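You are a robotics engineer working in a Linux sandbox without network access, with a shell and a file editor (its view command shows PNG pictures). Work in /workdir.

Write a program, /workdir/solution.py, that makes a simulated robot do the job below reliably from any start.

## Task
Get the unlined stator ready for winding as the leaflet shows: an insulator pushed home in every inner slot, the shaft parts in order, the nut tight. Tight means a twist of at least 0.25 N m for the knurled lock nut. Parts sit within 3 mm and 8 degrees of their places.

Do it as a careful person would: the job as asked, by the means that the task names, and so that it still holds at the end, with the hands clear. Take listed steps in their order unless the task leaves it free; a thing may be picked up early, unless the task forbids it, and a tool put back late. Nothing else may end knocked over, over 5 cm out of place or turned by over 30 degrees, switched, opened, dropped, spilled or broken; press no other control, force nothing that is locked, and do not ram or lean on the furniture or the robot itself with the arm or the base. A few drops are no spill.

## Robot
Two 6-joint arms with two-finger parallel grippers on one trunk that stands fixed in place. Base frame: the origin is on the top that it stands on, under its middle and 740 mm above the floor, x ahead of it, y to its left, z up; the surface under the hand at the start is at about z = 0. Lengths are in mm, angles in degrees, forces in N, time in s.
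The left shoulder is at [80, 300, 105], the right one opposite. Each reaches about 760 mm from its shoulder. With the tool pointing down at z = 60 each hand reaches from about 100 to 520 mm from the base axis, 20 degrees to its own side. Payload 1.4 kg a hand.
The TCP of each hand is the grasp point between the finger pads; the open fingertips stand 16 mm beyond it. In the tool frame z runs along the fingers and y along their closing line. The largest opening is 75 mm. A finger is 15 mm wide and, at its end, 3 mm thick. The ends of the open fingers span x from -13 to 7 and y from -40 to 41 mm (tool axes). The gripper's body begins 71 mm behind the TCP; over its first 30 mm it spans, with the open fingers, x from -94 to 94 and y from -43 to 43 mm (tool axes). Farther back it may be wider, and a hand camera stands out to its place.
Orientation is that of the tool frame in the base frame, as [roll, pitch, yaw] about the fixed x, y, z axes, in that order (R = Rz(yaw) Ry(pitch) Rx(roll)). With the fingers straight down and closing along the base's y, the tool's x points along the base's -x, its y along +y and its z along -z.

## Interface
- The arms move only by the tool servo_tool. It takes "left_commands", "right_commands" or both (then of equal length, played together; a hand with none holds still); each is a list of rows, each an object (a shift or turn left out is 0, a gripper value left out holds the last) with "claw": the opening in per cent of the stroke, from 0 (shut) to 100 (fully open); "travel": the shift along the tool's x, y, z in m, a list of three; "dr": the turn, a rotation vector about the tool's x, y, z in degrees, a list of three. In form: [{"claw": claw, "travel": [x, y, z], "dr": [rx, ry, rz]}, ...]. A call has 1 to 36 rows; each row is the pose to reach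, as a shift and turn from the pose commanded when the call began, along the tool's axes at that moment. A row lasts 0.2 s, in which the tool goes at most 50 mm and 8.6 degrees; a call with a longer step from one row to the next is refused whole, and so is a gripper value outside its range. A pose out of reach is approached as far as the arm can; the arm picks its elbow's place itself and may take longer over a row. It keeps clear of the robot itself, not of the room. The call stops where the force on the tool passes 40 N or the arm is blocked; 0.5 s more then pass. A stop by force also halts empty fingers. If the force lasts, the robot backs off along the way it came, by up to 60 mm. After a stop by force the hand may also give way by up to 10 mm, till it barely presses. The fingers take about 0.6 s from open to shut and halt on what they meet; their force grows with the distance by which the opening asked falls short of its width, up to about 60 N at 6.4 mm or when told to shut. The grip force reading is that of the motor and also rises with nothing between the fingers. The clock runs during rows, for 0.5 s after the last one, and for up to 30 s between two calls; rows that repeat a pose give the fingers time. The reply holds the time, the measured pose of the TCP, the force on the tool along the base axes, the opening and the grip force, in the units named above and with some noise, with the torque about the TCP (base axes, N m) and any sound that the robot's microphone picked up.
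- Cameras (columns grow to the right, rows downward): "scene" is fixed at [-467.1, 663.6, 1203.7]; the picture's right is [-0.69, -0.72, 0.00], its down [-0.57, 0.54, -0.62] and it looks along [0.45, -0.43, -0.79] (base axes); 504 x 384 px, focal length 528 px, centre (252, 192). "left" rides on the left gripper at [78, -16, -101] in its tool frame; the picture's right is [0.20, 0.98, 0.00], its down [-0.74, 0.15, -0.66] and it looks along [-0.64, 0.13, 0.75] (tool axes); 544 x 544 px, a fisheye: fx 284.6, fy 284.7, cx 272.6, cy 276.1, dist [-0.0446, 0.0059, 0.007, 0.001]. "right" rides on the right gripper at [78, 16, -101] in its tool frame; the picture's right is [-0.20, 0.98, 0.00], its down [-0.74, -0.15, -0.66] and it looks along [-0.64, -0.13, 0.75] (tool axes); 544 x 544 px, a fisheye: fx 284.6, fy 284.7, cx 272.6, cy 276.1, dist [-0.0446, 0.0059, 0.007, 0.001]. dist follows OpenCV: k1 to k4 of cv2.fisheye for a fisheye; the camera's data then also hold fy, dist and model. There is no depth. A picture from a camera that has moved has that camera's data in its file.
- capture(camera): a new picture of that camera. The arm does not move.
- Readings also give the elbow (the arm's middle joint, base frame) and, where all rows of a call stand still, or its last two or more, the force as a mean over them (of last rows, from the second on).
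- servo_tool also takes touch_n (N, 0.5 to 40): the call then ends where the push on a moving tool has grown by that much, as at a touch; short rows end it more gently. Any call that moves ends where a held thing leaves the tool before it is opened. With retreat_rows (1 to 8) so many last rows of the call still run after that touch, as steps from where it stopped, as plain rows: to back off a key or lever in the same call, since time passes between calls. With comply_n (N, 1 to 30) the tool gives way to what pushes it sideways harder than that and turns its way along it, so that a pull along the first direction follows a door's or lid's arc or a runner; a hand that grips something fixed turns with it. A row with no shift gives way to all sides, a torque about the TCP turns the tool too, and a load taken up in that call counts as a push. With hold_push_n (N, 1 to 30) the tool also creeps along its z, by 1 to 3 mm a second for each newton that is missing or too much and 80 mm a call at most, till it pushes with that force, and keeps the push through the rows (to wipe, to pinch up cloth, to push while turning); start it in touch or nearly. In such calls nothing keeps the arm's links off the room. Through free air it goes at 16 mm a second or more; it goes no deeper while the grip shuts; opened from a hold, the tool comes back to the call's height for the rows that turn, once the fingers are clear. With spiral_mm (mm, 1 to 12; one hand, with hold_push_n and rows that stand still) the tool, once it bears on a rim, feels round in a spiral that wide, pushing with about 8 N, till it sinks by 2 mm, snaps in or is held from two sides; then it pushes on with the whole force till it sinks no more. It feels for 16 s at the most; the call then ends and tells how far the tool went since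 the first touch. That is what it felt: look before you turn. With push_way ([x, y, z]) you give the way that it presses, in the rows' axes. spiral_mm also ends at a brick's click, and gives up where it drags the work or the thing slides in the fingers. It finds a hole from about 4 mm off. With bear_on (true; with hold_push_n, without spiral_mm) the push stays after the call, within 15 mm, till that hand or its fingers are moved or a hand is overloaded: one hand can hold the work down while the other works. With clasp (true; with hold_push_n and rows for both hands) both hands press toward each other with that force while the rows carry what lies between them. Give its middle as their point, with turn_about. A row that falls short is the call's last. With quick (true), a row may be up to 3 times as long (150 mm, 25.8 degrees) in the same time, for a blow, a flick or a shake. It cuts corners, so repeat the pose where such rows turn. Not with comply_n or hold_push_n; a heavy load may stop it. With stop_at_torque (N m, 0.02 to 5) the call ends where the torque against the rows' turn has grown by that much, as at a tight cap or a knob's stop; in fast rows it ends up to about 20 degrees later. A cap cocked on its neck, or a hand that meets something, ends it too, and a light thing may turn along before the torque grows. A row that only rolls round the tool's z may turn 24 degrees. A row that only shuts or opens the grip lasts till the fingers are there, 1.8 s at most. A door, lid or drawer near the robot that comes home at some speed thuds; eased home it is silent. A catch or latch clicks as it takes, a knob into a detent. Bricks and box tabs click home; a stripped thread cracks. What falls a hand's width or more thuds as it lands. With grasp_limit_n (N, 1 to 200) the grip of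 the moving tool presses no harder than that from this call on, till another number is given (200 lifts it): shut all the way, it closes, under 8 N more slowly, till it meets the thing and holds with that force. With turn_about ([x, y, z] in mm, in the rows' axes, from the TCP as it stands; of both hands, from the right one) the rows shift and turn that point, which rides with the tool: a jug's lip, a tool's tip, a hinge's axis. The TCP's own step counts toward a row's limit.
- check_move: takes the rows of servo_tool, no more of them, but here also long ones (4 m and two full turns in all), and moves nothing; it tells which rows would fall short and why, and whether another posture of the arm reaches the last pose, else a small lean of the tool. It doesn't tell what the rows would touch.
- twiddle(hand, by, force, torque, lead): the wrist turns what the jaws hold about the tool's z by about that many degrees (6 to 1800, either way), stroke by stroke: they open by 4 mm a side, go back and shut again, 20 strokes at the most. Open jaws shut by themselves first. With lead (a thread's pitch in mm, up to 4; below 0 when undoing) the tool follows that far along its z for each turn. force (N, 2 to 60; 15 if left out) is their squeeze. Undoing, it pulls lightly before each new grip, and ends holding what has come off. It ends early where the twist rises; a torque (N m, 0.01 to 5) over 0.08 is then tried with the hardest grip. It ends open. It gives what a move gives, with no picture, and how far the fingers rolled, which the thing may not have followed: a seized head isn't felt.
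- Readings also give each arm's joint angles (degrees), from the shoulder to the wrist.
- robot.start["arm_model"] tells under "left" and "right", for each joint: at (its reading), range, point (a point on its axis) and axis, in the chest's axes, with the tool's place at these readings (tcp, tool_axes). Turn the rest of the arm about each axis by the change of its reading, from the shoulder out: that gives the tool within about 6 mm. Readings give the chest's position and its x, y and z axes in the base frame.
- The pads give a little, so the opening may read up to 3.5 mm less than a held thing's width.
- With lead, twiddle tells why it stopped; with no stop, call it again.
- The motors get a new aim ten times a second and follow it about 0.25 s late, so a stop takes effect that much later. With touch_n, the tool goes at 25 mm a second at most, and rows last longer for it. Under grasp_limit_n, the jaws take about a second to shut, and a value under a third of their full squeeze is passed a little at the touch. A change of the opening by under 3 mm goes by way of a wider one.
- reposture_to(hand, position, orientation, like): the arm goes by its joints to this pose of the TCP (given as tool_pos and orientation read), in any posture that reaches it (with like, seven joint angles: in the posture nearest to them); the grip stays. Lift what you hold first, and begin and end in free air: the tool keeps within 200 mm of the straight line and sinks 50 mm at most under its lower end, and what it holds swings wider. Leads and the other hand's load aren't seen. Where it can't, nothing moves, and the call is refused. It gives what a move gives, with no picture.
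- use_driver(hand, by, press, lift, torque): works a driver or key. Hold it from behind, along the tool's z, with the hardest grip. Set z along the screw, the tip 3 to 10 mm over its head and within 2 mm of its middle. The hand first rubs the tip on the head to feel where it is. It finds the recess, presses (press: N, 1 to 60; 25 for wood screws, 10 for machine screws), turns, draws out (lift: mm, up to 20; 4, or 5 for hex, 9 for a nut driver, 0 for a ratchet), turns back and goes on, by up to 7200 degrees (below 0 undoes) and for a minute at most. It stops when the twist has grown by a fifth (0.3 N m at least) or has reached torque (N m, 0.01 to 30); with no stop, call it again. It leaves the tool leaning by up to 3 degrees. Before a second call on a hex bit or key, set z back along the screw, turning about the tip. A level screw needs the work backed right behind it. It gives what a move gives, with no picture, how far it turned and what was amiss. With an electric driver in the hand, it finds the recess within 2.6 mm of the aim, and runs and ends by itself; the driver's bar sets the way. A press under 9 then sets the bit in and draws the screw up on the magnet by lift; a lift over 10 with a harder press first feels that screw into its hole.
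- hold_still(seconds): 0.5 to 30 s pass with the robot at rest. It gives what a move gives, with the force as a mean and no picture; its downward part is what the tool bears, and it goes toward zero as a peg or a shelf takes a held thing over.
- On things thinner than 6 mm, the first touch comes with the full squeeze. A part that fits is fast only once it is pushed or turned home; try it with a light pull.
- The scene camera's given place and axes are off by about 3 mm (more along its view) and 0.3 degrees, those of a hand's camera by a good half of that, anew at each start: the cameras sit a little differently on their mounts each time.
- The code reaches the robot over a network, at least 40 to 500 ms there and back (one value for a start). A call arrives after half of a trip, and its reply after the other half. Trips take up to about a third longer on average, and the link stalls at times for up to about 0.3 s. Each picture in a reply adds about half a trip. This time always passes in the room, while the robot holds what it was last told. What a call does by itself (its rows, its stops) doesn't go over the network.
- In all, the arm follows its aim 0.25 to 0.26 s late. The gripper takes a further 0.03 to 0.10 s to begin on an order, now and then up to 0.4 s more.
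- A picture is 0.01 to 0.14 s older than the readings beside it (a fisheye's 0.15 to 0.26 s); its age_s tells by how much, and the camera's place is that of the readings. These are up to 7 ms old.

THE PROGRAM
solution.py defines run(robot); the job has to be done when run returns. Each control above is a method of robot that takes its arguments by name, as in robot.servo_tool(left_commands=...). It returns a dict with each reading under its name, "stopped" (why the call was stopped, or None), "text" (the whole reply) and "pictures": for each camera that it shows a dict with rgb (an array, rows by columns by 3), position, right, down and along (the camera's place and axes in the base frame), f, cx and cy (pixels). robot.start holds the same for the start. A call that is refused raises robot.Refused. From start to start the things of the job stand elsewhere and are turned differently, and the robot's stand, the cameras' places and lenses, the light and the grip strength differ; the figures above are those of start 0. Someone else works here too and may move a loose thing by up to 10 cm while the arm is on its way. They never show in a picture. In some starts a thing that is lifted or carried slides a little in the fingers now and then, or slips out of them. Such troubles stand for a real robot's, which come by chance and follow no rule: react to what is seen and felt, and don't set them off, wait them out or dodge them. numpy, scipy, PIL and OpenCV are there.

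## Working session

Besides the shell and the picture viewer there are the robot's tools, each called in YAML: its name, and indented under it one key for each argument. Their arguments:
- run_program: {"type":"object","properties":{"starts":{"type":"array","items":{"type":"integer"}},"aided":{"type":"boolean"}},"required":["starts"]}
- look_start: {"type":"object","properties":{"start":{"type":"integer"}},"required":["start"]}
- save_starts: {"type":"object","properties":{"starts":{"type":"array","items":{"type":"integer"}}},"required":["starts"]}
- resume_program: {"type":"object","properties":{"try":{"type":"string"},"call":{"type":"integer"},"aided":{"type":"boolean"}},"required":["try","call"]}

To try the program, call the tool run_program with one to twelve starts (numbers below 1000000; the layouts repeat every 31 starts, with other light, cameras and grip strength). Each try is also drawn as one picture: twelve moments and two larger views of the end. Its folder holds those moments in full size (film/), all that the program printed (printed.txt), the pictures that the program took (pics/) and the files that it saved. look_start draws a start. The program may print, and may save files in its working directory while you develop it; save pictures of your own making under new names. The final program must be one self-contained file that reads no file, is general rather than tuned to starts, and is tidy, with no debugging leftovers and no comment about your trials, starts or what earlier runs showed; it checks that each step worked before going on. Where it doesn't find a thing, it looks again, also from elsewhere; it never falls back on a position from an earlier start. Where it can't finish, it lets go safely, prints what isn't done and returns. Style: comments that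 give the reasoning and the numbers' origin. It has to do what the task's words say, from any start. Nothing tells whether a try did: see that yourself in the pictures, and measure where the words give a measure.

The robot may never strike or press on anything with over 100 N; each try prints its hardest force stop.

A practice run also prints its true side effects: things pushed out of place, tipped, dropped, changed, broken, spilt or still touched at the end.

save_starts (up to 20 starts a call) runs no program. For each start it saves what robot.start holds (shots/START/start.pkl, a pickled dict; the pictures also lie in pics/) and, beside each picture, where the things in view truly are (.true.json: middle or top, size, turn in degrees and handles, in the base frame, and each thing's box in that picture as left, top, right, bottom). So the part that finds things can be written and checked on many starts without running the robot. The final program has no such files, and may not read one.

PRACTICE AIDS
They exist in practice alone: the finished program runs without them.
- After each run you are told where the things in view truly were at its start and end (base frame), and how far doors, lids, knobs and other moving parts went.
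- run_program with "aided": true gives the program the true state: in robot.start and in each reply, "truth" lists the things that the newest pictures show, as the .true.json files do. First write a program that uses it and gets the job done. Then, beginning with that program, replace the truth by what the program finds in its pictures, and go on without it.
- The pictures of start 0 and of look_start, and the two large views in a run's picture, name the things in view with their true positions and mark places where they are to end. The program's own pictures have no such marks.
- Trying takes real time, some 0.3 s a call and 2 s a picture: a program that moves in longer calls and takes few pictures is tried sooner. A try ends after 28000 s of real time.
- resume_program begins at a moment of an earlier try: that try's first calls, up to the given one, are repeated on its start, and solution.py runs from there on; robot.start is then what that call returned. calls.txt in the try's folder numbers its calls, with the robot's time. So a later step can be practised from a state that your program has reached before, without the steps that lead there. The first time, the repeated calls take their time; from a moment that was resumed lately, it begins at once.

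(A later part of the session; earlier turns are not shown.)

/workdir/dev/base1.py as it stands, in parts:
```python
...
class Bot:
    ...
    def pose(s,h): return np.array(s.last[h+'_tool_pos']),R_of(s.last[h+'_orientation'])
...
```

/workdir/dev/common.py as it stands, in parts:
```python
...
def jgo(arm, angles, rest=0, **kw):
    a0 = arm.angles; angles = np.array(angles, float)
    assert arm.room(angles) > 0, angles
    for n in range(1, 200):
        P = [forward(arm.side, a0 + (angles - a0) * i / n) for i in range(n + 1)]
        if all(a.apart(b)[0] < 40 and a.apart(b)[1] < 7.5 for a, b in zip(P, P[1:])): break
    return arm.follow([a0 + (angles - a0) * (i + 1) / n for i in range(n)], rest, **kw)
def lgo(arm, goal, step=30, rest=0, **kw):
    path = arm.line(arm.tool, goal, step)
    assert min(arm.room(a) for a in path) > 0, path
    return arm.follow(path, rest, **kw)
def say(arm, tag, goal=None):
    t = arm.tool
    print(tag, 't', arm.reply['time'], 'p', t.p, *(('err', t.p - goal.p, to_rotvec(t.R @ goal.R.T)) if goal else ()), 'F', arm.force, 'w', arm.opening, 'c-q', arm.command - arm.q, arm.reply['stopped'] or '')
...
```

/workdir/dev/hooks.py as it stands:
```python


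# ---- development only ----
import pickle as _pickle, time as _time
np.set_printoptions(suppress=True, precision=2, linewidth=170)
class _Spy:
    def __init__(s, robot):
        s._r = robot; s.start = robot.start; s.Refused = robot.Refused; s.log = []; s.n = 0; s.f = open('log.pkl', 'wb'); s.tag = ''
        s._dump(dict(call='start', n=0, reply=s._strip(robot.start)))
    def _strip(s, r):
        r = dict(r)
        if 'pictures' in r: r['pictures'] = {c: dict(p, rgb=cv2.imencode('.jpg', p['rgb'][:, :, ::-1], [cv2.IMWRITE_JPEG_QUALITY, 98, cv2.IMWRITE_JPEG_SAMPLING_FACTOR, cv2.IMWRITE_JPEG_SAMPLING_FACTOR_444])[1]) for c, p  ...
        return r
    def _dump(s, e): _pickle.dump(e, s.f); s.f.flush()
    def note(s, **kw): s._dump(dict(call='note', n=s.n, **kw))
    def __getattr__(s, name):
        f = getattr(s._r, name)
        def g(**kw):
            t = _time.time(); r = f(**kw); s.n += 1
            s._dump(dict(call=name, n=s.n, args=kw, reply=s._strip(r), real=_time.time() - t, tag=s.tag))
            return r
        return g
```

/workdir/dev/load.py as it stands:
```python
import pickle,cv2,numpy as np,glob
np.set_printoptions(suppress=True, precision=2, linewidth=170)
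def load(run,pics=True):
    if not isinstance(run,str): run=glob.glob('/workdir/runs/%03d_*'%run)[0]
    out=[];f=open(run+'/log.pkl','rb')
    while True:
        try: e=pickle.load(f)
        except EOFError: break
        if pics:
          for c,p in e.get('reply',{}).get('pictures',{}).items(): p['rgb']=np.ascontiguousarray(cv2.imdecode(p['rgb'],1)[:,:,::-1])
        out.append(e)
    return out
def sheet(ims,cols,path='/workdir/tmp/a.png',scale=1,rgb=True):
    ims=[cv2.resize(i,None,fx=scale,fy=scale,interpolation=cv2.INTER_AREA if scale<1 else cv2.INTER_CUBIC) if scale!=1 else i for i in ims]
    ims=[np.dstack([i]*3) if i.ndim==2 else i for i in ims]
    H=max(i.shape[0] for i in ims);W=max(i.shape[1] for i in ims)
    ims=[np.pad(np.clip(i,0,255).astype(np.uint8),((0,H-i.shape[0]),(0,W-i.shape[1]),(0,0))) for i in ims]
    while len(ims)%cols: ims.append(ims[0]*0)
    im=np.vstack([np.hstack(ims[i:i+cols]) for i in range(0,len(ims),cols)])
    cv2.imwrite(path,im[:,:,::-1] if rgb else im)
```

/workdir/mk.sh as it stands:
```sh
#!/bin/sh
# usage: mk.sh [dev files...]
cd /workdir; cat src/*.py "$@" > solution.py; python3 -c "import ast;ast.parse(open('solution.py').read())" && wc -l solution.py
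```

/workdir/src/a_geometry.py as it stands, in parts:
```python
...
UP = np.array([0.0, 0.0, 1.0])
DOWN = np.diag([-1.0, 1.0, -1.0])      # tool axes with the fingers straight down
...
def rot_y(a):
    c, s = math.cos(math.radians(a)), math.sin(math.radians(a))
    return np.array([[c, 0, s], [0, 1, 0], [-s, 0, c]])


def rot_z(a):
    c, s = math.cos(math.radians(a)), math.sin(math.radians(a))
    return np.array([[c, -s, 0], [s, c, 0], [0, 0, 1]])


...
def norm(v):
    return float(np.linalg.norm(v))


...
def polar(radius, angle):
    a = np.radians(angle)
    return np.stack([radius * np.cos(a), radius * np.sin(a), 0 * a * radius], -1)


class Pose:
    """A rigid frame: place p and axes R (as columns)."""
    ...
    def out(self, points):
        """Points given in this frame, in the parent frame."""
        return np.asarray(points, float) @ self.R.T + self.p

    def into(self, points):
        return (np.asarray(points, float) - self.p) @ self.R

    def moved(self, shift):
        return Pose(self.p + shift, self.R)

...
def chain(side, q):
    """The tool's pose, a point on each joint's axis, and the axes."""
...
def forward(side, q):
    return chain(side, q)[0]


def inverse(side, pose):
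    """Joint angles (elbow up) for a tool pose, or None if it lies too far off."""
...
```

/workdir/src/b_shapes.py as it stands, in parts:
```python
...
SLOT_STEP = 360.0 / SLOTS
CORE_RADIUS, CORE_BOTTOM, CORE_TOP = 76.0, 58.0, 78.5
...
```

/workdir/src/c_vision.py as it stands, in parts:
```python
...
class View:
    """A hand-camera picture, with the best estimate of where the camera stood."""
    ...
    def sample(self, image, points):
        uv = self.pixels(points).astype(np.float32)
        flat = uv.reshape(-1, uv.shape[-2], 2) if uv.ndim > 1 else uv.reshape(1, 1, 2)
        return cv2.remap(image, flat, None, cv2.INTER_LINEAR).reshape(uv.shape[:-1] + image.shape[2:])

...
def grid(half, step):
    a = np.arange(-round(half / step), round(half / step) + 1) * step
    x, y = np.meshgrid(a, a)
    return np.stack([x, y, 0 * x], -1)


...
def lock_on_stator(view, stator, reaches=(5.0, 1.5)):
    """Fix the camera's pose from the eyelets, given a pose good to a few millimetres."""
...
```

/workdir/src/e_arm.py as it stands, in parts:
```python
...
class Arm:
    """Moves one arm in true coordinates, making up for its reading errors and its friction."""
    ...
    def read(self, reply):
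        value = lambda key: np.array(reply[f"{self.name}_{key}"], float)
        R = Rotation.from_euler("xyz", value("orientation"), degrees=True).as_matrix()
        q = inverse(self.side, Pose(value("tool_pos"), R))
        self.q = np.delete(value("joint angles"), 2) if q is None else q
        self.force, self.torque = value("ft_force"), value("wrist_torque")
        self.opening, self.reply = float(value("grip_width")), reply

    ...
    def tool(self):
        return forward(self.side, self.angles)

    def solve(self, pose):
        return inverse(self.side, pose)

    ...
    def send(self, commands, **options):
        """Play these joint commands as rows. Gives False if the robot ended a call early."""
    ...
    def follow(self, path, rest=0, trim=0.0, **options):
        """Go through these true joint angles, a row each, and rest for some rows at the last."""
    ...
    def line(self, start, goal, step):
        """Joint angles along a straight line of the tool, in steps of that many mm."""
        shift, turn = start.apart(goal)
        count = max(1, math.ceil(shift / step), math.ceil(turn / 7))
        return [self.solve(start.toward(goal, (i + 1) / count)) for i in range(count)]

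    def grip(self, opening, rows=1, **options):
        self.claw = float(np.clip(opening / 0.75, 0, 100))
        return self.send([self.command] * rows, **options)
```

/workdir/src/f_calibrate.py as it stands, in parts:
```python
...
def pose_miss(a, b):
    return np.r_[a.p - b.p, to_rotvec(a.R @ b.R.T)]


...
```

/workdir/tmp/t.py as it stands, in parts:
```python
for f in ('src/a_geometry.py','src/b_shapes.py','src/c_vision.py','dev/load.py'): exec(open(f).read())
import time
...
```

```bash
cd /workdir && cat > tmp/v.py <<'E'
import glob
for f in sorted(glob.glob('src/*.py'))+['dev/load.py']: exec(open(f).read())
L=load(9)
ims=[]
class A: pass
for i,e in enumerate(L):
    if e['call']=='note' and 'cam' in e:
        pic=L[i-1]['reply']['pictures']['right']
        v=View.__new__(View);v.focal=np.array([pic['f'],pic['fy']]);v.centre=np.array([pic['cx'],pic['cy']]);v.lens=pic['dist'];v.pose=Pose(*e['cam'])
        T=Pose(*e['tool']);print(T.into(v.pose.p))
        # rectify onto the tool plane facing the camera
        c=T.into(v.pose.p)
        g=grid(130,0.4)
        if abs(c[1])>abs(c[0]): P=np.stack([g[...,0],0*g[...,0],g[...,1]-70],-1)
        else: P=np.stack([0*g[...,0],g[...,0],g[...,1]-70],-1)
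        im=v.sample(pic['rgb'],T.out(P)).copy()
        im=(255*(im/255.)**0.6).astype(np.uint8)
        for k in range(-120,121,20):
            x=int((k+130)/0.4);im[::4,x]=(255,0,0) if k==0 else (0,255,255);cv2.putText(im,str(k),(x-10,12),0,0.35,(255,255,0))
        for k in range(-200,61,20):
            y=min(650,int((k+200)/0.4));im[y,::4]=(255,0,0) if k==0 else (0,255,255);cv2.putText(im,str(k),(0,y),0,0.35,(255,255,0))
        ims.append(im)
ims.append(L[-2]['reply']['pictures']['right']['rgb'])
sheet(ims,3)
E
python3 tmp/v.py
```

```text
[ -55.15 -253.87  -11.36]
[ -55.6  -254.86   -9.96]
[255.82 -53.24 -11.63]
[-253.44   54.29  -12.62]
[ 142.23 -218.53  -13.67]
```

View /workdir/tmp/a.png

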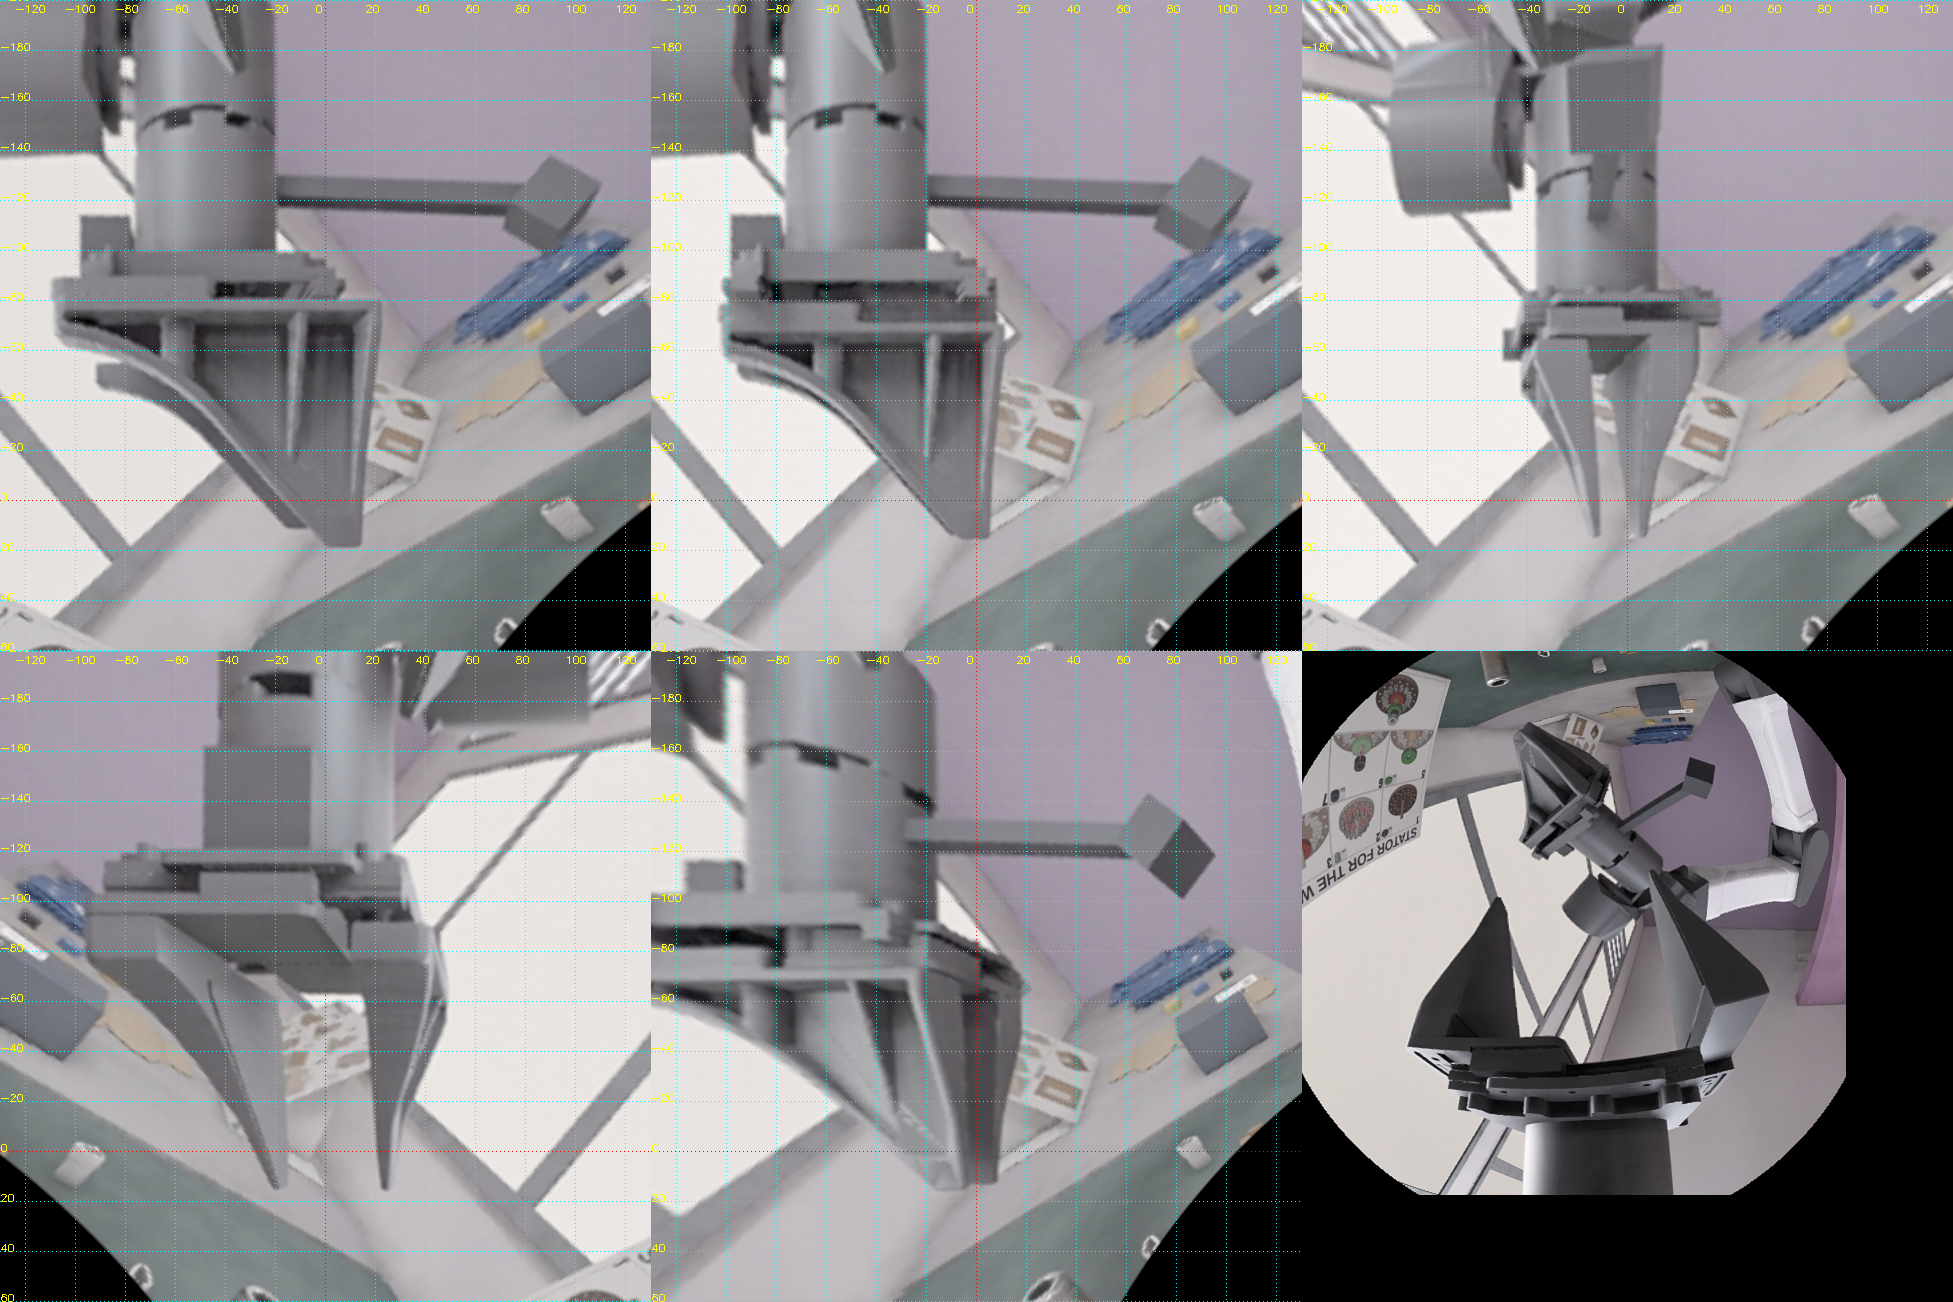

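```bash
cd /workdir && cat >> dev/common.py <<'E'
def fine(arm, goal, back, tol=0.5, tries=5, step=4, trim=0.0):
    trim = np.zeros(6) + trim
    for i in range(tries):
        above = goal.moved(back)
        a = arm.solve(above)
        pre = a + [1.0, 0, 0, 0, 1.5, 2.0]
        arm.follow(arm.line(arm.tool, above, 15)[:-1] + [pre, pre] + arm.line(above, goal, step), 2, trim=trim)
        e = arm.solve(goal) - arm.angles
        print('  fine', i, arm.tool.p - goal.p, e)
        if norm(arm.tool.p - goal.p) < tol: break
        trim += e * (1 if i == 0 else 0.6)
    return trim
def restore(robot, run):
    arms = [Arm(robot, 'left'), Arm(robot, 'right')]
    E, p, R = _pickle.load(open(f'/workdir/runs/{run}/cal.pkl', 'rb'))
    for a, e in zip(arms, E): a.errors = e
    return arms, Pose(p, R)
def grasp_in_part(flip, lean, off=0, depth=3.5):
    R = rot_z(180 * flip + off) @ rot_y(-lean) @ DOWN
    return Pose([0, 0, 32 - depth] - R @ [-3, 0, 11], R)
def truths(robot, near):
    e = robot.last
    return [(t['centre'], t['yaw'], t['tilt']) for t in e.get('truth', []) if norm(np.array(t['centre'][:2]) - near[:2]) < 25]
E
sed -i 's/t = _time.time(); r = f(\*\*kw); s.n += 1/t = _time.time(); r = f(**kw); s.n += 1; s.last = r/' dev/hooks.py
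cat > dev/exp7.py <<'E'
def run(robot):
    robot = _Spy(robot)
    (L, R), stator = restore(robot, '009_start1')
    def look(tag):
        robot.tag = tag; v = L.look(); robot.note(tag=tag, cam=(v.pose.p, v.pose.R), tool=(L.tool.p, L.tool.R), op=L.opening); print('   truth', truths(robot, L.tool.p)); return v
    part = Pose([312, 230, 0] + polar(4.4, -22), rot_z(-22))
    G = grasp_in_part(0, 10); g = part * G
    L.claw = 32 / .75
    jgo(L, L.solve(g.moved(100 * UP))); lgo(L, g.moved(45 * UP), rest=2); say(L, 'above'); look('above')
    fine(L, g, 25 * UP, 1.0); look('open')
    L.grip(0, 2, grasp_limit_n=25); say(L, 'shut', g); print(L.reply['text']); look('shut')
    lgo(L, g.moved(60 * UP), rest=2); say(L, 'lifted'); look('lifted')
    slot = stator * Pose([0, 0, 0], rot_z(SLOT_STEP / 2)) * Pose([50.1, 0, CORE_TOP])
    h = slot * G
    lgo(L, g.moved(100 * UP)); jgo(L, L.solve(h.moved(20 * UP + [40, 40, 0]))); lgo(L, h.moved(20 * UP), rest=2); say(L, 'over', h); look('over')
    trim = fine(L, h.moved(3 * UP), 15 * UP); v = look('hover')
    p0 = v.pose; print('lock', lock_on_stator(v, stator), pose_miss(v.pose, p0), v.eyelets and v.eyelets[0])
    print('n', robot.n)
    L.follow(L.line(h.moved(3 * UP), h.moved(-10 * UP), 2), 1, trim=trim, touch_n=6); say(L, 'down', h); print(L.reply['text']); look('down')
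    print('n', robot.n)
E
./mk.sh dev/hooks.py dev/common.py dev/exp7.py; sed -n 25,32p runs/009_start1/calls.txt
```

```text
612 solution.py
25 55.3 s servo_tool
26 55.5 s capture
27 60.4 s servo_tool
28 60.6 s capture
29 65.5 s servo_tool
30 70.8 s servo_tool
31 73.7 s servo_tool
32 73.9 s capture
```

resume_program:
  try: "009_start1"
  call: 29
  aided: true

```text
start 1: the program ran to its end; ended at 94 s after 20 calls; force stops 0; side effects: lin ins is still touched; picture: runs/010_start1/film.png
truly, at the start (base frame, mm): slot insulator middle [299.0, 414.0, 16.0], turned 12.0 degrees; slot insulator middle [193.0, 328.0, 16.0], turned -4.0 degrees; slot insulator middle [154.0, 298.0, 16.0], turned 67.0 degrees; slot insulator middle [341.0, 271.0, 16.0], turned -98.0 degrees; slot insulator middle [312.0, 230.0, 16.0], turned -22.0 degrees; slot insulator middle [296.0, 165.0, 16.0], turned -138.0 degrees; slot insulator middle [145.0, -5.0, 16.0], turned -154.0 degrees; slot insulator middle [135.0, -105.0, 16.0], turned 4.0 degrees; slot insulator middle [212.0, -153.0, 28.0], turned -5.0 degrees; slot insulator middle [360.0, -143.0, 16.0], turned 79.0 degrees; slot insulator middle [207.0, -220.0, 28.0], turned -5.0 degrees; slot insulator middle [204.0, -254.0, 28.0], turned -5.0 degrees; slot insulator middle [299.0, -243.0, 16.0], turned -9.0 degrees; slot insulator middle [350.0, -343.0, 16.0], turned 96.0 degrees; red hub guard middle [290.0, -115.0, 6.0], turned -91.0 degrees; brass shaft spacer middle [394.0, 218.0, 17.0], turned 175.0 degrees
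truly, at the end (base frame, mm): slot insulator middle [299.0, 414.0, 16.0], turned 12.0 degrees; slot insulator middle [193.0, 328.0, 16.0], turned -4.0 degrees; slot insulator middle [154.0, 298.0, 16.0], turned 67.0 degrees; slot insulator middle [341.0, 271.0, 16.0], turned -98.0 degrees; slot insulator middle [331.0, 52.0, 95.0], turned 15.0 degrees; slot insulator middle [296.0, 165.0, 16.0], turned -138.0 degrees; slot insulator middle [145.0, -5.0, 16.0], turned -154.0 degrees; slot insulator middle [135.0, -105.0, 16.0], turned 4.0 degrees; slot insulator middle [212.0, -153.0, 28.0], turned -5.0 degrees; slot insulator middle [360.0, -143.0, 16.0], turned 79.0 degrees; slot insulator middle [207.0, -220.0, 28.0], turned -5.0 degrees; slot insulator middle [204.0, -254.0, 28.0], turned -5.0 degrees; slot insulator middle [299.0, -243.0, 16.0], turned -9.0 degrees; slot insulator middle [350.0, -343.0, 16.0], turned 96.0 degrees; red hub guard middle [290.0, -115.0, 6.0], turned -91.0 degrees; brass shaft spacer middle [394.0, 218.0, 17.0], turned 175.0 degrees
.9]
left_elbow: [84.6, 292.5, 367.1]
right_tool_pos: [289.0, -407.0, 213.2]
right_orientation: [179.7, 15.3, 154.6]
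right_ft_force: [2.2, -0.6, 2.1]
right_mean force: [2.56, -0.62, 2.17]
right_wrist_torque: [-0.05, 0.05, 0.04]
right_grip_width: 75.0
right_grip_force: 0.0
right_joint angles: [-25.2, -5.3, 0.0, 88.5, 81.5, 89.8, 0.2]
right_elbow: [54.2, -298.2, 365.9]
left joints allow a turn about the tool's z of: [110.0, -130.0]
chest position: [-0.1, -0.0, 104.9]
chest axes: [[1.0, 0.0, 0.0], [0.0, 1.0, 0.0], [0.0, 0.0, 1.0]]
   truth [([313.0, 233.0, 16.0], -20.0, 1)]
lifted t 80.0 p [312.58 233.4   98.49] F [-0.4  0.9 -2.3] w 13.9 c-q [ 0.36 -0.28 -0.88  0.89 -0.56  0.92] 
   truth [([313.0, 236.0, 78.0], -19.0, 1)]
over t 84.6 p [329.61  48.66 132.3 ] err [-0.35  1.62 14.99] [ 0.89  0.11 -0.1 ] F [ 4.  -2.7  0.2] w 13.9 c-q [ 0.13 -0.83 -0.3   0.82 -0.1   0.43] 
   truth [([331.0, 54.0, 110.0], 15.0, 0)]
  fine 0 [ 0.26  4.54 -3.9 ] [ 0.24  0.1  -1.    0.33 -0.64  0.31]
  fine 1 [-0.54 -0.66  1.73] [-0.16  0.11  0.24 -0.22 -0.08 -0.07]
  fine 2 [ 0.16 -0.06  0.41] [-0.04 -0.11  0.26 -0.19 -0.1   0.12]
   truth [([332.0, 51.0, 99.0], 15.0, 1)]
lock True [ 0.24  0.67  0.06 -0.29 -0.32  0.01] [ 0  2  3  4  5  6  7  9 10 11 12 13]
n 18
down t 93.6 p [329.58  48.05 116.96] err [-0.38  1.01 -0.35] [0.01 0.26 0.02] F [0.5 0.2 0.2] w 13.9 c-q [0. 0. 0. 0. 0. 0.] stopped in row 2 (left hand): the force on the tool changed by as much as was asked; the commanded pose now lies on the row's line, as far along as the tool got
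time: 93.6
left_tool_pos: [332.2, 51.8, 119.3]
left_orientation: [179.3, 11.2, -168.4]
left_ft_force: [0.5, 0.2, 0.2]
left_wrist_torque: [0.07, 0.0, -0.04]
left_grip_width: 13.9
left_grip_force: 21.7
left_joint angles: [41.2, 21.4, 0.0, 79.3, 73.0, 99.4, 52.4]
left_elbow: [149.7, 222.8, 349.1]
right_tool_pos: [288.7, -406.8, 212.9]
right_orientation: [179.8, 15.3, 154.6]
right_ft_force: [0.3, 0.5, 0.0]
right_wrist_torque: [-0.01, 0.01, 0.0]
right_grip_width: 75.0
right_grip_force: 0.0
right_joint angles: [-25.2, -5.4, 0.0, 88.6, 81.5, 89.9, 0.2]
right_elbow: [54.2, -298.2, 365.9]
left joints allow a turn about the tool's z of: [180.0, -60.0]
chest position: [-0.1, -0.0, 104.9]
chest axes: [[1.0, 0.0, 0.0], [0.0, 1.0, 0.0], [0.0, 0.0, 1.0]]
stopped in row 2 (left hand): the force on the tool changed by as much as was asked; the commanded pose now lies on the row's line, as far along as the tool got
   truth [([331.0, 52.0, 95.0], 15.0, 1)]
n 20
```

```bash
cd /workdir && head -20 runs/010_start1/printed.txt; cat > tmp/v.py <<'E'
exec(open('dev/load.py').read())
L=load(10)
C=[e for e in L if e['call']=='capture'];print([e['tag'] for e in C])
ims=[list(e['reply']['pictures'].values())[0]['rgb'] for e in C]
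sheet([i[130:330,172:372] for i in ims]+[cv2.resize(ims[-1],(200,200),interpolation=cv2.INTER_AREA)],4,scale=2.4)
E
python3 tmp/v.py
```

```text
above t 69.1 p [311.16 232.78  83.52] F [0.4 0.  1.4] w 31.6 c-q [ 0.39  0.96  0.08 -0.25 -1.06  0.58] 
   truth [([312.0, 230.0, 16.0], -22.0, 0)]
  fine 0 [ 0.06  5.1  -0.54] [ 0.68  0.2  -0.34  0.09 -0.45  0.68]
  fine 1 [ 0.09 -0.08  0.79] [-0.12  0.03  0.16 -0.2  -0.15  0.08]
   truth [([312.0, 230.0, 16.0], -21.0, 0)]
shut t 78.0 p [311.37 230.4   37.81] err [-0.2   0.22 -1.  ] [ 0.07  0.   -0.09] F [-1.2 -0.4  1.8] w 13.9 c-q [ 0.42  0.75 -0.03 -0.15 -1.01  0.37] 
time: 78.0
left_tool_pos: [312.8, 235.0, 38.6]
left_orientation: [178.3, 10.0, 157.1]
left_ft_force: [-1.2, -0.4, 1.8]
left_mean force: [-1.36, -0.14, 1.85]
left_wrist_torque: [0.04, -0.02, -0.02]
left_grip_width: 13.9
left_grip_force: 21.5
left_joint angles: [15.9, 1.0, 0.0, 122.7, 46.1, 90.5, -6.9]
left_elbow: [84.6, 292.5, 367.1]
right_tool_pos: [289.0, -407.0, 213.2]
right_orientation: [179.7, 15.3, 154.6]
right_ft_force: [2.2, -0.6, 2.1]
right_mean force: [2.56, -0.62, 2.17]
['above', 'open', 'shut', 'lifted', 'over', 'hover', 'down']
```

View /workdir/tmp/a.png

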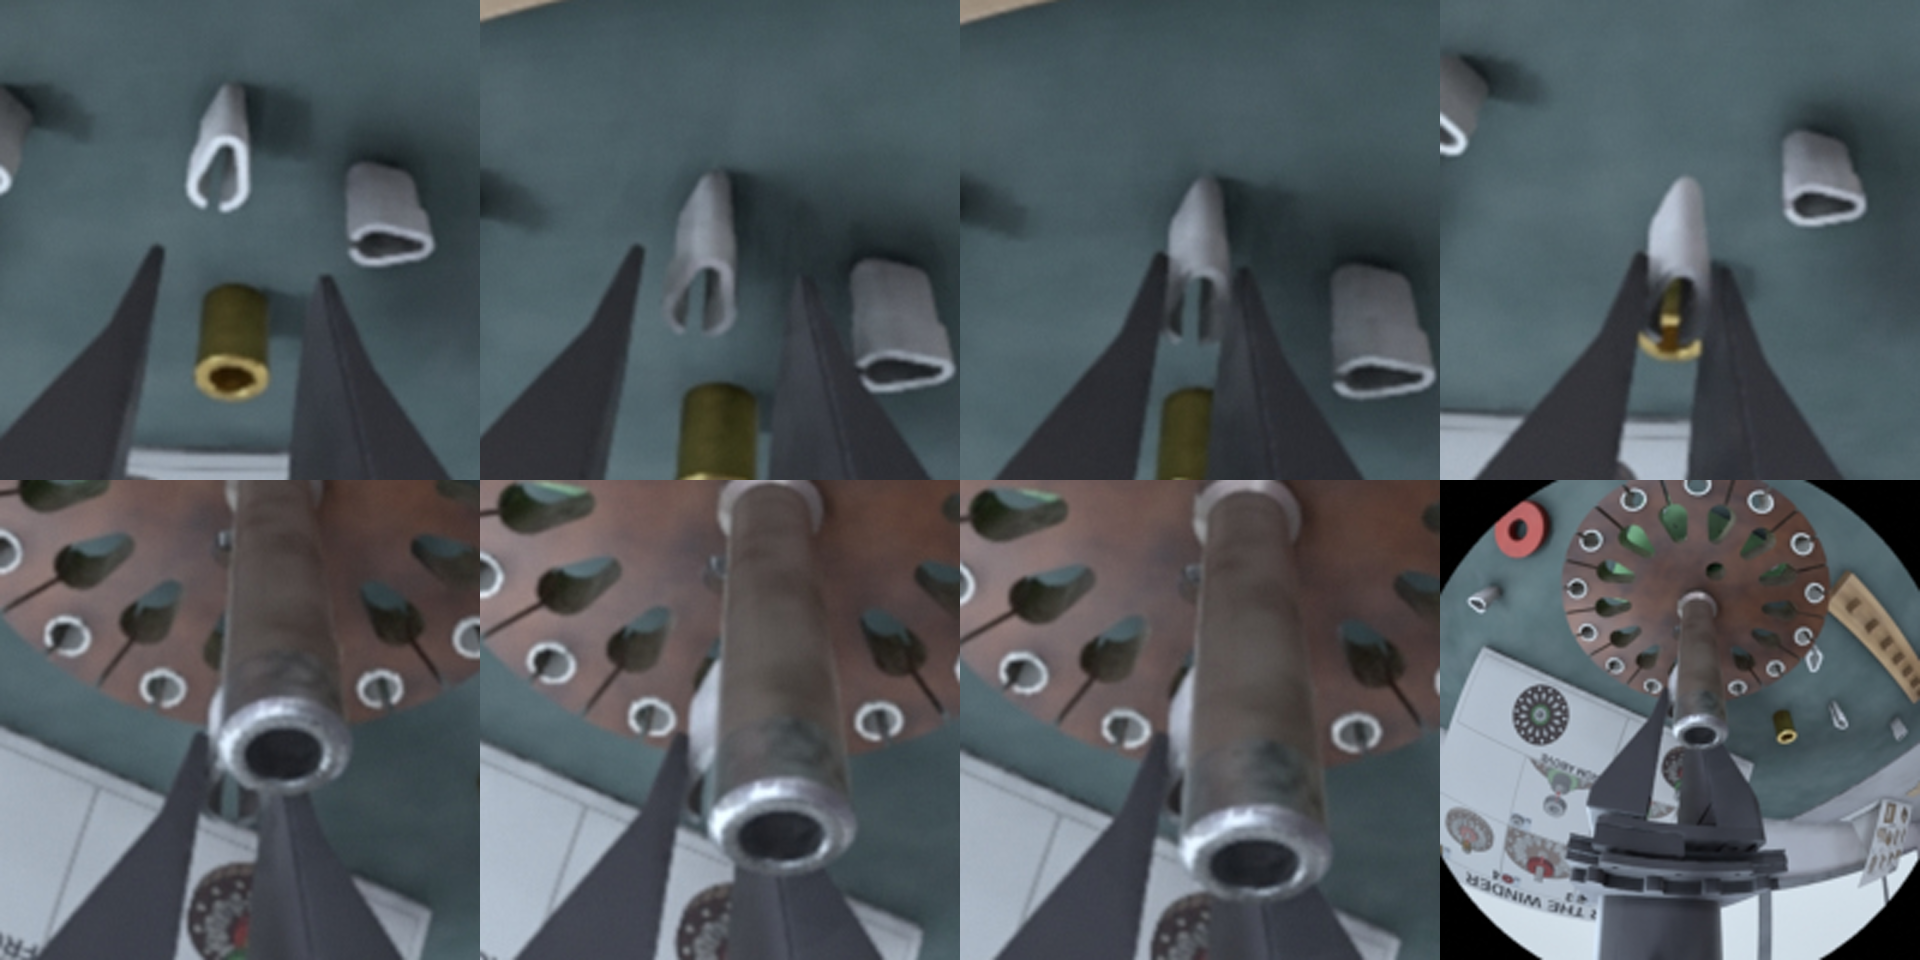

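```bash
cd /workdir && tail -4 runs/010_start1/calls.txt; cat >> dev/common.py <<'E'
def brief(arm):
    print('   >>', ' | '.join(l for l in arm.reply['text'].split('\n') if not l.startswith(('left_', 'right_', 'chest', 'time', 'left joints', 'right joints'))))
E
cat > dev/exp8.py <<'E'
def run(robot):
    robot = _Spy(robot)
    (L, R), stator = restore(robot, '009_start1'); L.claw = 0
    def look(tag):
        robot.tag = tag; v = L.look(); robot.note(tag=tag, cam=(v.pose.p, v.pose.R), tool=(L.tool.p, L.tool.R), op=L.opening); print('   truth', truths(robot, L.tool.p)); return v
    G = grasp_in_part(0, 10)
    slot = stator * Pose([0, 0, 0], rot_z(SLOT_STEP / 2)) * Pose([50.1, 0, CORE_TOP])
    h = slot * G
    say(L, 'start', h)
    L.send([L.command] * 2); say(L, 'still', h)
    L.send([L.command] * 3, hold_push_n=10, spiral_mm=3, push_way=(L.tool.R.T @ -UP).tolist()); say(L, 'spiral', h); brief(L); look('spiral')
    L.send([L.command] * 2); say(L, 'still', h)
    L.send([L.command] * 8, hold_push_n=15, push_way=(L.tool.R.T @ -UP).tolist()); say(L, 'push', h); brief(L); look('push')
E
./mk.sh dev/hooks.py dev/common.py dev/exp8.py
```

```text
46 92.0 s servo_tool
47 92.2 s capture
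48 93.6 s servo_tool
49 93.8 s capture
607 solution.py
```

resume_program:
  try: "010_start1"
  call: 48
  aided: true

```text
start 1: the program ran to its end; ended at 117 s after 6 calls; force stops 0; side effects: lin ins is still touched; picture: runs/011_start1/film.png
truly, at the start (base frame, mm): slot insulator middle [299.0, 414.0, 16.0], turned 12.0 degrees; slot insulator middle [193.0, 328.0, 16.0], turned -4.0 degrees; slot insulator middle [154.0, 298.0, 16.0], turned 67.0 degrees; slot insulator middle [341.0, 271.0, 16.0], turned -98.0 degrees; slot insulator middle [312.0, 230.0, 16.0], turned -22.0 degrees; slot insulator middle [296.0, 165.0, 16.0], turned -138.0 degrees; slot insulator middle [145.0, -5.0, 16.0], turned -154.0 degrees; slot insulator middle [135.0, -105.0, 16.0], turned 4.0 degrees; slot insulator middle [212.0, -153.0, 28.0], turned -5.0 degrees; slot insulator middle [360.0, -143.0, 16.0], turned 79.0 degrees; slot insulator middle [207.0, -220.0, 28.0], turned -5.0 degrees; slot insulator middle [204.0, -254.0, 28.0], turned -5.0 degrees; slot insulator middle [299.0, -243.0, 16.0], turned -9.0 degrees; slot insulator middle [350.0, -343.0, 16.0], turned 96.0 degrees; red hub guard middle [290.0, -115.0, 6.0], turned -91.0 degrees; brass shaft spacer middle [394.0, 218.0, 17.0], turned 175.0 degrees
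truly, at the end (base frame, mm): slot insulator middle [299.0, 414.0, 16.0], turned 12.0 degrees; slot insulator middle [193.0, 328.0, 16.0], turned -4.0 degrees; slot insulator middle [154.0, 298.0, 16.0], turned 67.0 degrees; slot insulator middle [341.0, 271.0, 16.0], turned -98.0 degrees; slot insulator middle [333.0, 50.0, 93.0], turned 17.0 degrees; slot insulator middle [296.0, 165.0, 16.0], turned -138.0 degrees; slot insulator middle [145.0, -5.0, 16.0], turned -154.0 degrees; slot insulator middle [135.0, -105.0, 16.0], turned 4.0 degrees; slot insulator middle [212.0, -153.0, 28.0], turned -5.0 degrees; slot insulator middle [360.0, -143.0, 16.0], turned 79.0 degrees; slot insulator middle [207.0, -220.0, 28.0], turned -5.0 degrees; slot insulator middle [204.0, -254.0, 28.0], turned -5.0 degrees; slot insulator middle [299.0, -243.0, 16.0], turned -9.0 degrees; slot insulator middle [350.0, -343.0, 16.0], turned 96.0 degrees; red hub guard middle [290.0, -115.0, 6.0], turned -91.0 degrees; brass shaft spacer middle [394.0, 218.0, 17.0], turned 175.0 degrees
start t 93.6 p [329.88  47.94 116.77] err [-0.09  0.9  -0.55] [-0.18  0.26  0.2 ] F [ 0.5 -1.9  0.9] w 13.9 c-q [0. 0. 0. 0. 0. 0.] stopped in row 2 (left hand): the force on the tool changed by as much as was asked; the commanded pose now lies on the row's line, as far along as the tool got
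still t 94.7 p [330.68  47.35 116.47] err [ 0.72  0.31 -0.84] [-0.42  0.01  0.44] F [ 3.1 -4.1  2.3] w 13.9 c-q [ 0.02  0.12 -0.24  0.44 -0.01 -0.22] 
spiral t 112.4 p [328.84  46.09 114.6 ] err [-1.12 -0.95 -2.72] [-3.88 -3.23  1.42] F [ 1.9  0.  11.2] w 14.0 c-q [-0.1   4.93 -7.37  7.3   0.28 -1.4 ] 
   >> the left tool went since the first touch: [-0.3, -0.3, -0.6]
   truth [([333.0, 50.0, 94.0], 17.0, 5)]
still t 113.9 p [328.84  46.09 114.6 ] err [-1.12 -0.95 -2.72] [-3.88 -3.23  1.42] F [ 1.8  0.4 10.9] w 14.0 c-q [-0.1   4.93 -7.37  7.3   0.28 -1.4 ] 
push t 116.2 p [328.63  46.49 113.63] err [-1.33 -0.55 -3.68] [-4.38 -3.75  1.07] F [ 1.4 -1.2 14.9] w 14.0 c-q [-0.06  5.71 -8.67  8.59  0.36 -1.02] 
   >> 
   truth [([333.0, 50.0, 93.0], 17.0, 6)]
```

```bash
cd /workdir && cat dev/exp4.py && cat > tmp/k.py <<'E'
import glob
for f in sorted(glob.glob('src/*.py'))+['dev/load.py']: exec(open(f).read())
L,mv=pickle.load(open('runs/007_start1/log.pkl','rb'))
X=[];Y=[]
for h,cmd,r in mv:
    s=1 if h=='left' else -1
    q=inverse(s,Pose(r[h+'_tool_pos'],Rotation.from_euler('xyz',r[h+'_orientation'],degrees=True).as_matrix()))
    c=inverse(s,Pose(*cmd));T,P,A=chain(s,q)
    F=np.array(r.get(h+'_mean force',r[h+'_ft_force']));M=np.array(r[h+'_wrist_torque'])
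    tau=np.cross(A,(T.p-P)/1000)@F+A@M
    X.append(c-q);Y.append(tau)
X=np.array(X);Y=np.array(Y);print(len(X))
for j in range(6):
    a=np.polyfit(X[:,j],Y[:,j],1);print(j,'k Nm/rad %.1f'%(a[0]*57.3),'bias %.2f'%a[1],'res %.3f'%np.std(Y[:,j]-np.polyval(a,X[:,j])),X[:,j].std().round(2))
E
python3 tmp/k.py
```

```text
def run(robot):
    b=Bot(robot)
    h='left'
    b.jmove(h,[270,130,170],tool(-45,10),claw=100,hold=2)
    b.move(h,[255,85,125],tool(-45,10),hold=2)
    q0=ik(h,*b.cmd[h]);t0=time.time()
    for j in range(6):
        for k,d in enumerate([1.5,1.4,1.0,0.5,0,-.3,-.6,-.7,-.8,-.9,-1,-1.1,-1.5,0,.2,.4,.6,.7,.8,.9,1.0,0]):
            q=q0.copy();q[j]+=d*(0.6 if j==0 else 1)
            b.play(h,[fk(h,q)]*2,quiet=True)
            if k in (0,5,8,12,14,17,20): b.cap(h,'j%d'%j)
    for j in range(4):
        q=q0+np.array([1,-1,1,-1,1,1])*(-1)**j*2
        b.play(h,[fk(h,q)],quiet=True)
        for i in range(3): b.play(h,[fk(h,q)],quiet=True)
    b.save()
150
0 k Nm/rad -17.1 bias -0.05 res 0.167 0.15
1 k Nm/rad 0.7 bias 0.02 res 0.278 0.41
2 k Nm/rad -79.9 bias -0.10 res 0.522 0.3
3 k Nm/rad 10.0 bias 0.05 res 0.443 0.33
4 k Nm/rad -2.7 bias -0.00 res 0.098 0.44
5 k Nm/rad -3.7 bias -0.01 res 0.039 0.26
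```

```bash
cd /workdir && cat > dev/exp8.py <<'E'
def run(robot):
    robot = _Spy(robot)
    (L, R), stator = restore(robot, '009_start1'); L.claw = 0
    G = grasp_in_part(0, 10)
    slot = stator * Pose([0, 0, 0], rot_z(SLOT_STEP / 2)) * Pose([50.1, 0, CORE_TOP])
    h = slot * G
    c0 = forward(1, L.command); rec = []
    for d in ([0,0,0],[0,0,-3],[0,0,-6],[0,0,-10],[0,0,-14],[0,0,-18],[0,0,-22],[0,0,-26],[4,0,-26],[8,0,-26],[-8,0,-26],[0,0,-26],[0,4,-26],[0,8,-26],[0,-8,-26],[0,0,-26],[0,0,-18],[0,0,-10],[0,0,-3],[0,0,3]):
        L.send([L.solve(c0.moved(d))] * 6)
        F = np.array(L.reply['left_mean force']); T, P, A = chain(1, L.q)
        tau = np.cross(A, (T.p - P) / 1000) @ F + A @ L.torque
        print(d, 'p', L.tool.p - h.p, 'F', F, 'M', L.torque, 'c-q', L.command - L.q, 'tau', tau, 'JtF', np.cross(A, (T.p - P) / 1000) @ F)
E
./mk.sh dev/hooks.py dev/common.py dev/exp8.py
```

```text
606 solution.py
```

resume_program:
  try: "010_start1"
  call: 46

```text
start 1: the program ran to its end; ended at 130 s after 20 calls; force stops 0; side effects: lin ins is still touched; picture: runs/012_start1/film.png
truly, at the start (base frame, mm): slot insulator middle [299.0, 414.0, 16.0], turned 12.0 degrees; slot insulator middle [193.0, 328.0, 16.0], turned -4.0 degrees; slot insulator middle [154.0, 298.0, 16.0], turned 67.0 degrees; slot insulator middle [341.0, 271.0, 16.0], turned -98.0 degrees; slot insulator middle [312.0, 230.0, 16.0], turned -22.0 degrees; slot insulator middle [296.0, 165.0, 16.0], turned -138.0 degrees; slot insulator middle [145.0, -5.0, 16.0], turned -154.0 degrees; slot insulator middle [135.0, -105.0, 16.0], turned 4.0 degrees; slot insulator middle [212.0, -153.0, 28.0], turned -5.0 degrees; slot insulator middle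 [360.0, -143.0, 16.0], turned 79.0 degrees; slot insulator middle [207.0, -220.0, 28.0], turned -5.0 degrees; slot insulator middle [204.0, -254.0, 28.0], turned -5.0 degrees; slot insulator middle [299.0, -243.0, 16.0], turned -9.0 degrees; slot insulator middle [350.0, -343.0, 16.0], turned 96.0 degrees; red hub guard middle [290.0, -115.0, 6.0], turned -91.0 degrees; brass shaft spacer middle [394.0, 218.0, 17.0], turned 175.0 degrees
truly, at the end (base frame, mm): slot insulator middle [299.0, 414.0, 16.0], turned 12.0 degrees; slot insulator middle [193.0, 328.0, 16.0], turned -4.0 degrees; slot insulator middle [154.0, 298.0, 16.0], turned 67.0 degrees; slot insulator middle [341.0, 271.0, 16.0], turned -98.0 degrees; slot insulator middle [333.0, 50.0, 106.0], turned 15.0 degrees; slot insulator middle [296.0, 165.0, 16.0], turned -138.0 degrees; slot insulator middle [145.0, -5.0, 16.0], turned -154.0 degrees; slot insulator middle [135.0, -105.0, 16.0], turned 4.0 degrees; slot insulator middle [212.0, -153.0, 28.0], turned -5.0 degrees; slot insulator middle [360.0, -143.0, 16.0], turned 79.0 degrees; slot insulator middle [207.0, -220.0, 28.0], turned -5.0 degrees; slot insulator middle [204.0, -254.0, 28.0], turned -5.0 degrees; slot insulator middle [299.0, -243.0, 16.0], turned -9.0 degrees; slot insulator middle [350.0, -343.0, 16.0], turned 96.0 degrees; red hub guard middle [290.0, -115.0, 6.0], turned -91.0 degrees; brass shaft spacer middle [394.0, 218.0, 17.0], turned 175.0 degrees
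.61 -0.76  0.02  0.17] JtF [ 0.13 -3.95 -3.79 -0.93 -0.14  0.14]
[4, 0, -26] p [ 0.5   0.72 -2.17] F [-2.3   0.23  7.44] M [0.2  0.03 0.09] c-q [-0.16  2.69  0.88 -1.66  0.33 -0.23] tau [ 0.42 -2.46 -1.34  0.55 -0.14  0.02] JtF [ 0.51 -2.62 -1.49  0.4  -0.29 -0.02]
[8, 0, -26] p [ 1.11  1.01 -2.45] F [-5.55  3.01  5.34] M [ 0.13 -0.01  0.07] c-q [-0.28  3.16  0.13 -1.56  0.72 -0.29] tau [ 0.48 -1.86  0.15  1.55 -0.17 -0.13] JtF [ 0.55 -1.94  0.07  1.47 -0.28 -0.17]
[-8, 0, -26] p [-1.73 -0.46 -2.2 ] F [ 4.16 -1.57 10.13] M [ 0.12  0.05 -0.06] c-q [ 0.73  2.14  1.61 -0.42  0.49  0.6 ] tau [-0.55 -3.36 -3.57 -1.04  0.24  0.03] JtF [-0.61 -3.48 -3.69 -1.16  0.2   0.12]
[0, 0, -26] p [-0.31  0.63 -2.51] F [-4.73  3.88  5.16] M [ 0.03 -0.04  0.03] c-q [ 0.2   3.27 -0.   -0.17  0.47  0.03] tau [ 0.09 -1.88  0.08  1.42 -0.03 -0.18] JtF [ 0.12 -1.87  0.09  1.43 -0.08 -0.2 ]
[0, 4, -26] p [-0.    1.32 -1.8 ] F [-0.98 -1.11  7.96] M [0.17 0.   0.06] c-q [-0.11  2.64  1.03 -0.68  0.52 -0.3 ] tau [ 0.49 -2.66 -2.    0.01 -0.18  0.07] JtF [ 0.55 -2.77 -2.11 -0.1  -0.31  0.05]
[0, 8, -26] p [ 0.51  1.82 -2.16] F [ 1.34 -3.49 10.07] M [0.13 0.04 0.05] c-q [-0.28  2.21  1.51 -0.58  0.92 -0.45] tau [ 0.57 -3.35 -3.35 -0.83 -0.31  0.2 ] JtF [ 0.62 -3.47 -3.47 -0.95 -0.39  0.18]
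[0, -8, -26] p [-0.72 -1.46 -1.97] F [-3.43  5.76  4.98] M [ 0.1   0.08 -0.05] c-q [ 0.79  3.23  0.16 -1.22  0.5   0.84] tau [-0.65 -1.69  0.33  1.65  0.32 -0.35] JtF [-0.7  -1.82  0.21  1.52  0.3  -0.27]
[0, 0, -26] p [ 0.39  0.13 -2.35] F [ 2.28 -2.78 11.44] M [0.2  0.04 0.03] c-q [ 0.2   2.37  1.28 -1.25  0.44  0.1 ] tau [ 0.16 -3.79 -3.68 -0.83 -0.06  0.14] JtF [ 0.19 -3.95 -3.85 -0.99 -0.18  0.15]
[0, 0, -18] p [ 0.49  0.22 -2.05] F [-2.75  2.36  2.62] M [ 0.05 -0.04  0.04] c-q [ 0.22  2.33 -0.42  0.49  0.45  0.12] tau [ 0.   -0.96  0.17  0.86  0.04 -0.09] JtF [ 0.04 -0.96  0.17  0.86 -0.03 -0.12]
[0, 0, -10] p [ 0.49 -0.28 -1.59] F [-4.46  4.28 -2.39] M [-0.01 -0.06 -0.03] c-q [ 0.13  1.7  -1.26  1.37  0.38  0.04] tau [-0.03  0.7   2.02  1.48  0.09 -0.25] JtF [-0.06  0.76  2.08  1.53  0.06 -0.23]
[0, 0, -3] p [ 1.24 -0.11  5.22] F [-4.2   3.56 -2.46] M [-0.04 -0.1   0.02] c-q [ 0.26  1.68 -1.29  1.5   0.44  0.07] tau [ 0.05  0.65  1.8   1.27  0.04 -0.16] JtF [ 0.07  0.75  1.9   1.37 -0.   -0.19]
[0, 0, 3] p [ 1.57 -0.14 10.01] F [-3.98  3.47 -2.45] M [-0.04 -0.1  -0.03] c-q [ 0.3   1.51 -1.32  1.59  0.48  0.19] tau [ 0.07  0.63  1.71  1.21  0.04 -0.2 ] JtF [ 0.04  0.73  1.81  1.31  0.01 -0.19]
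```

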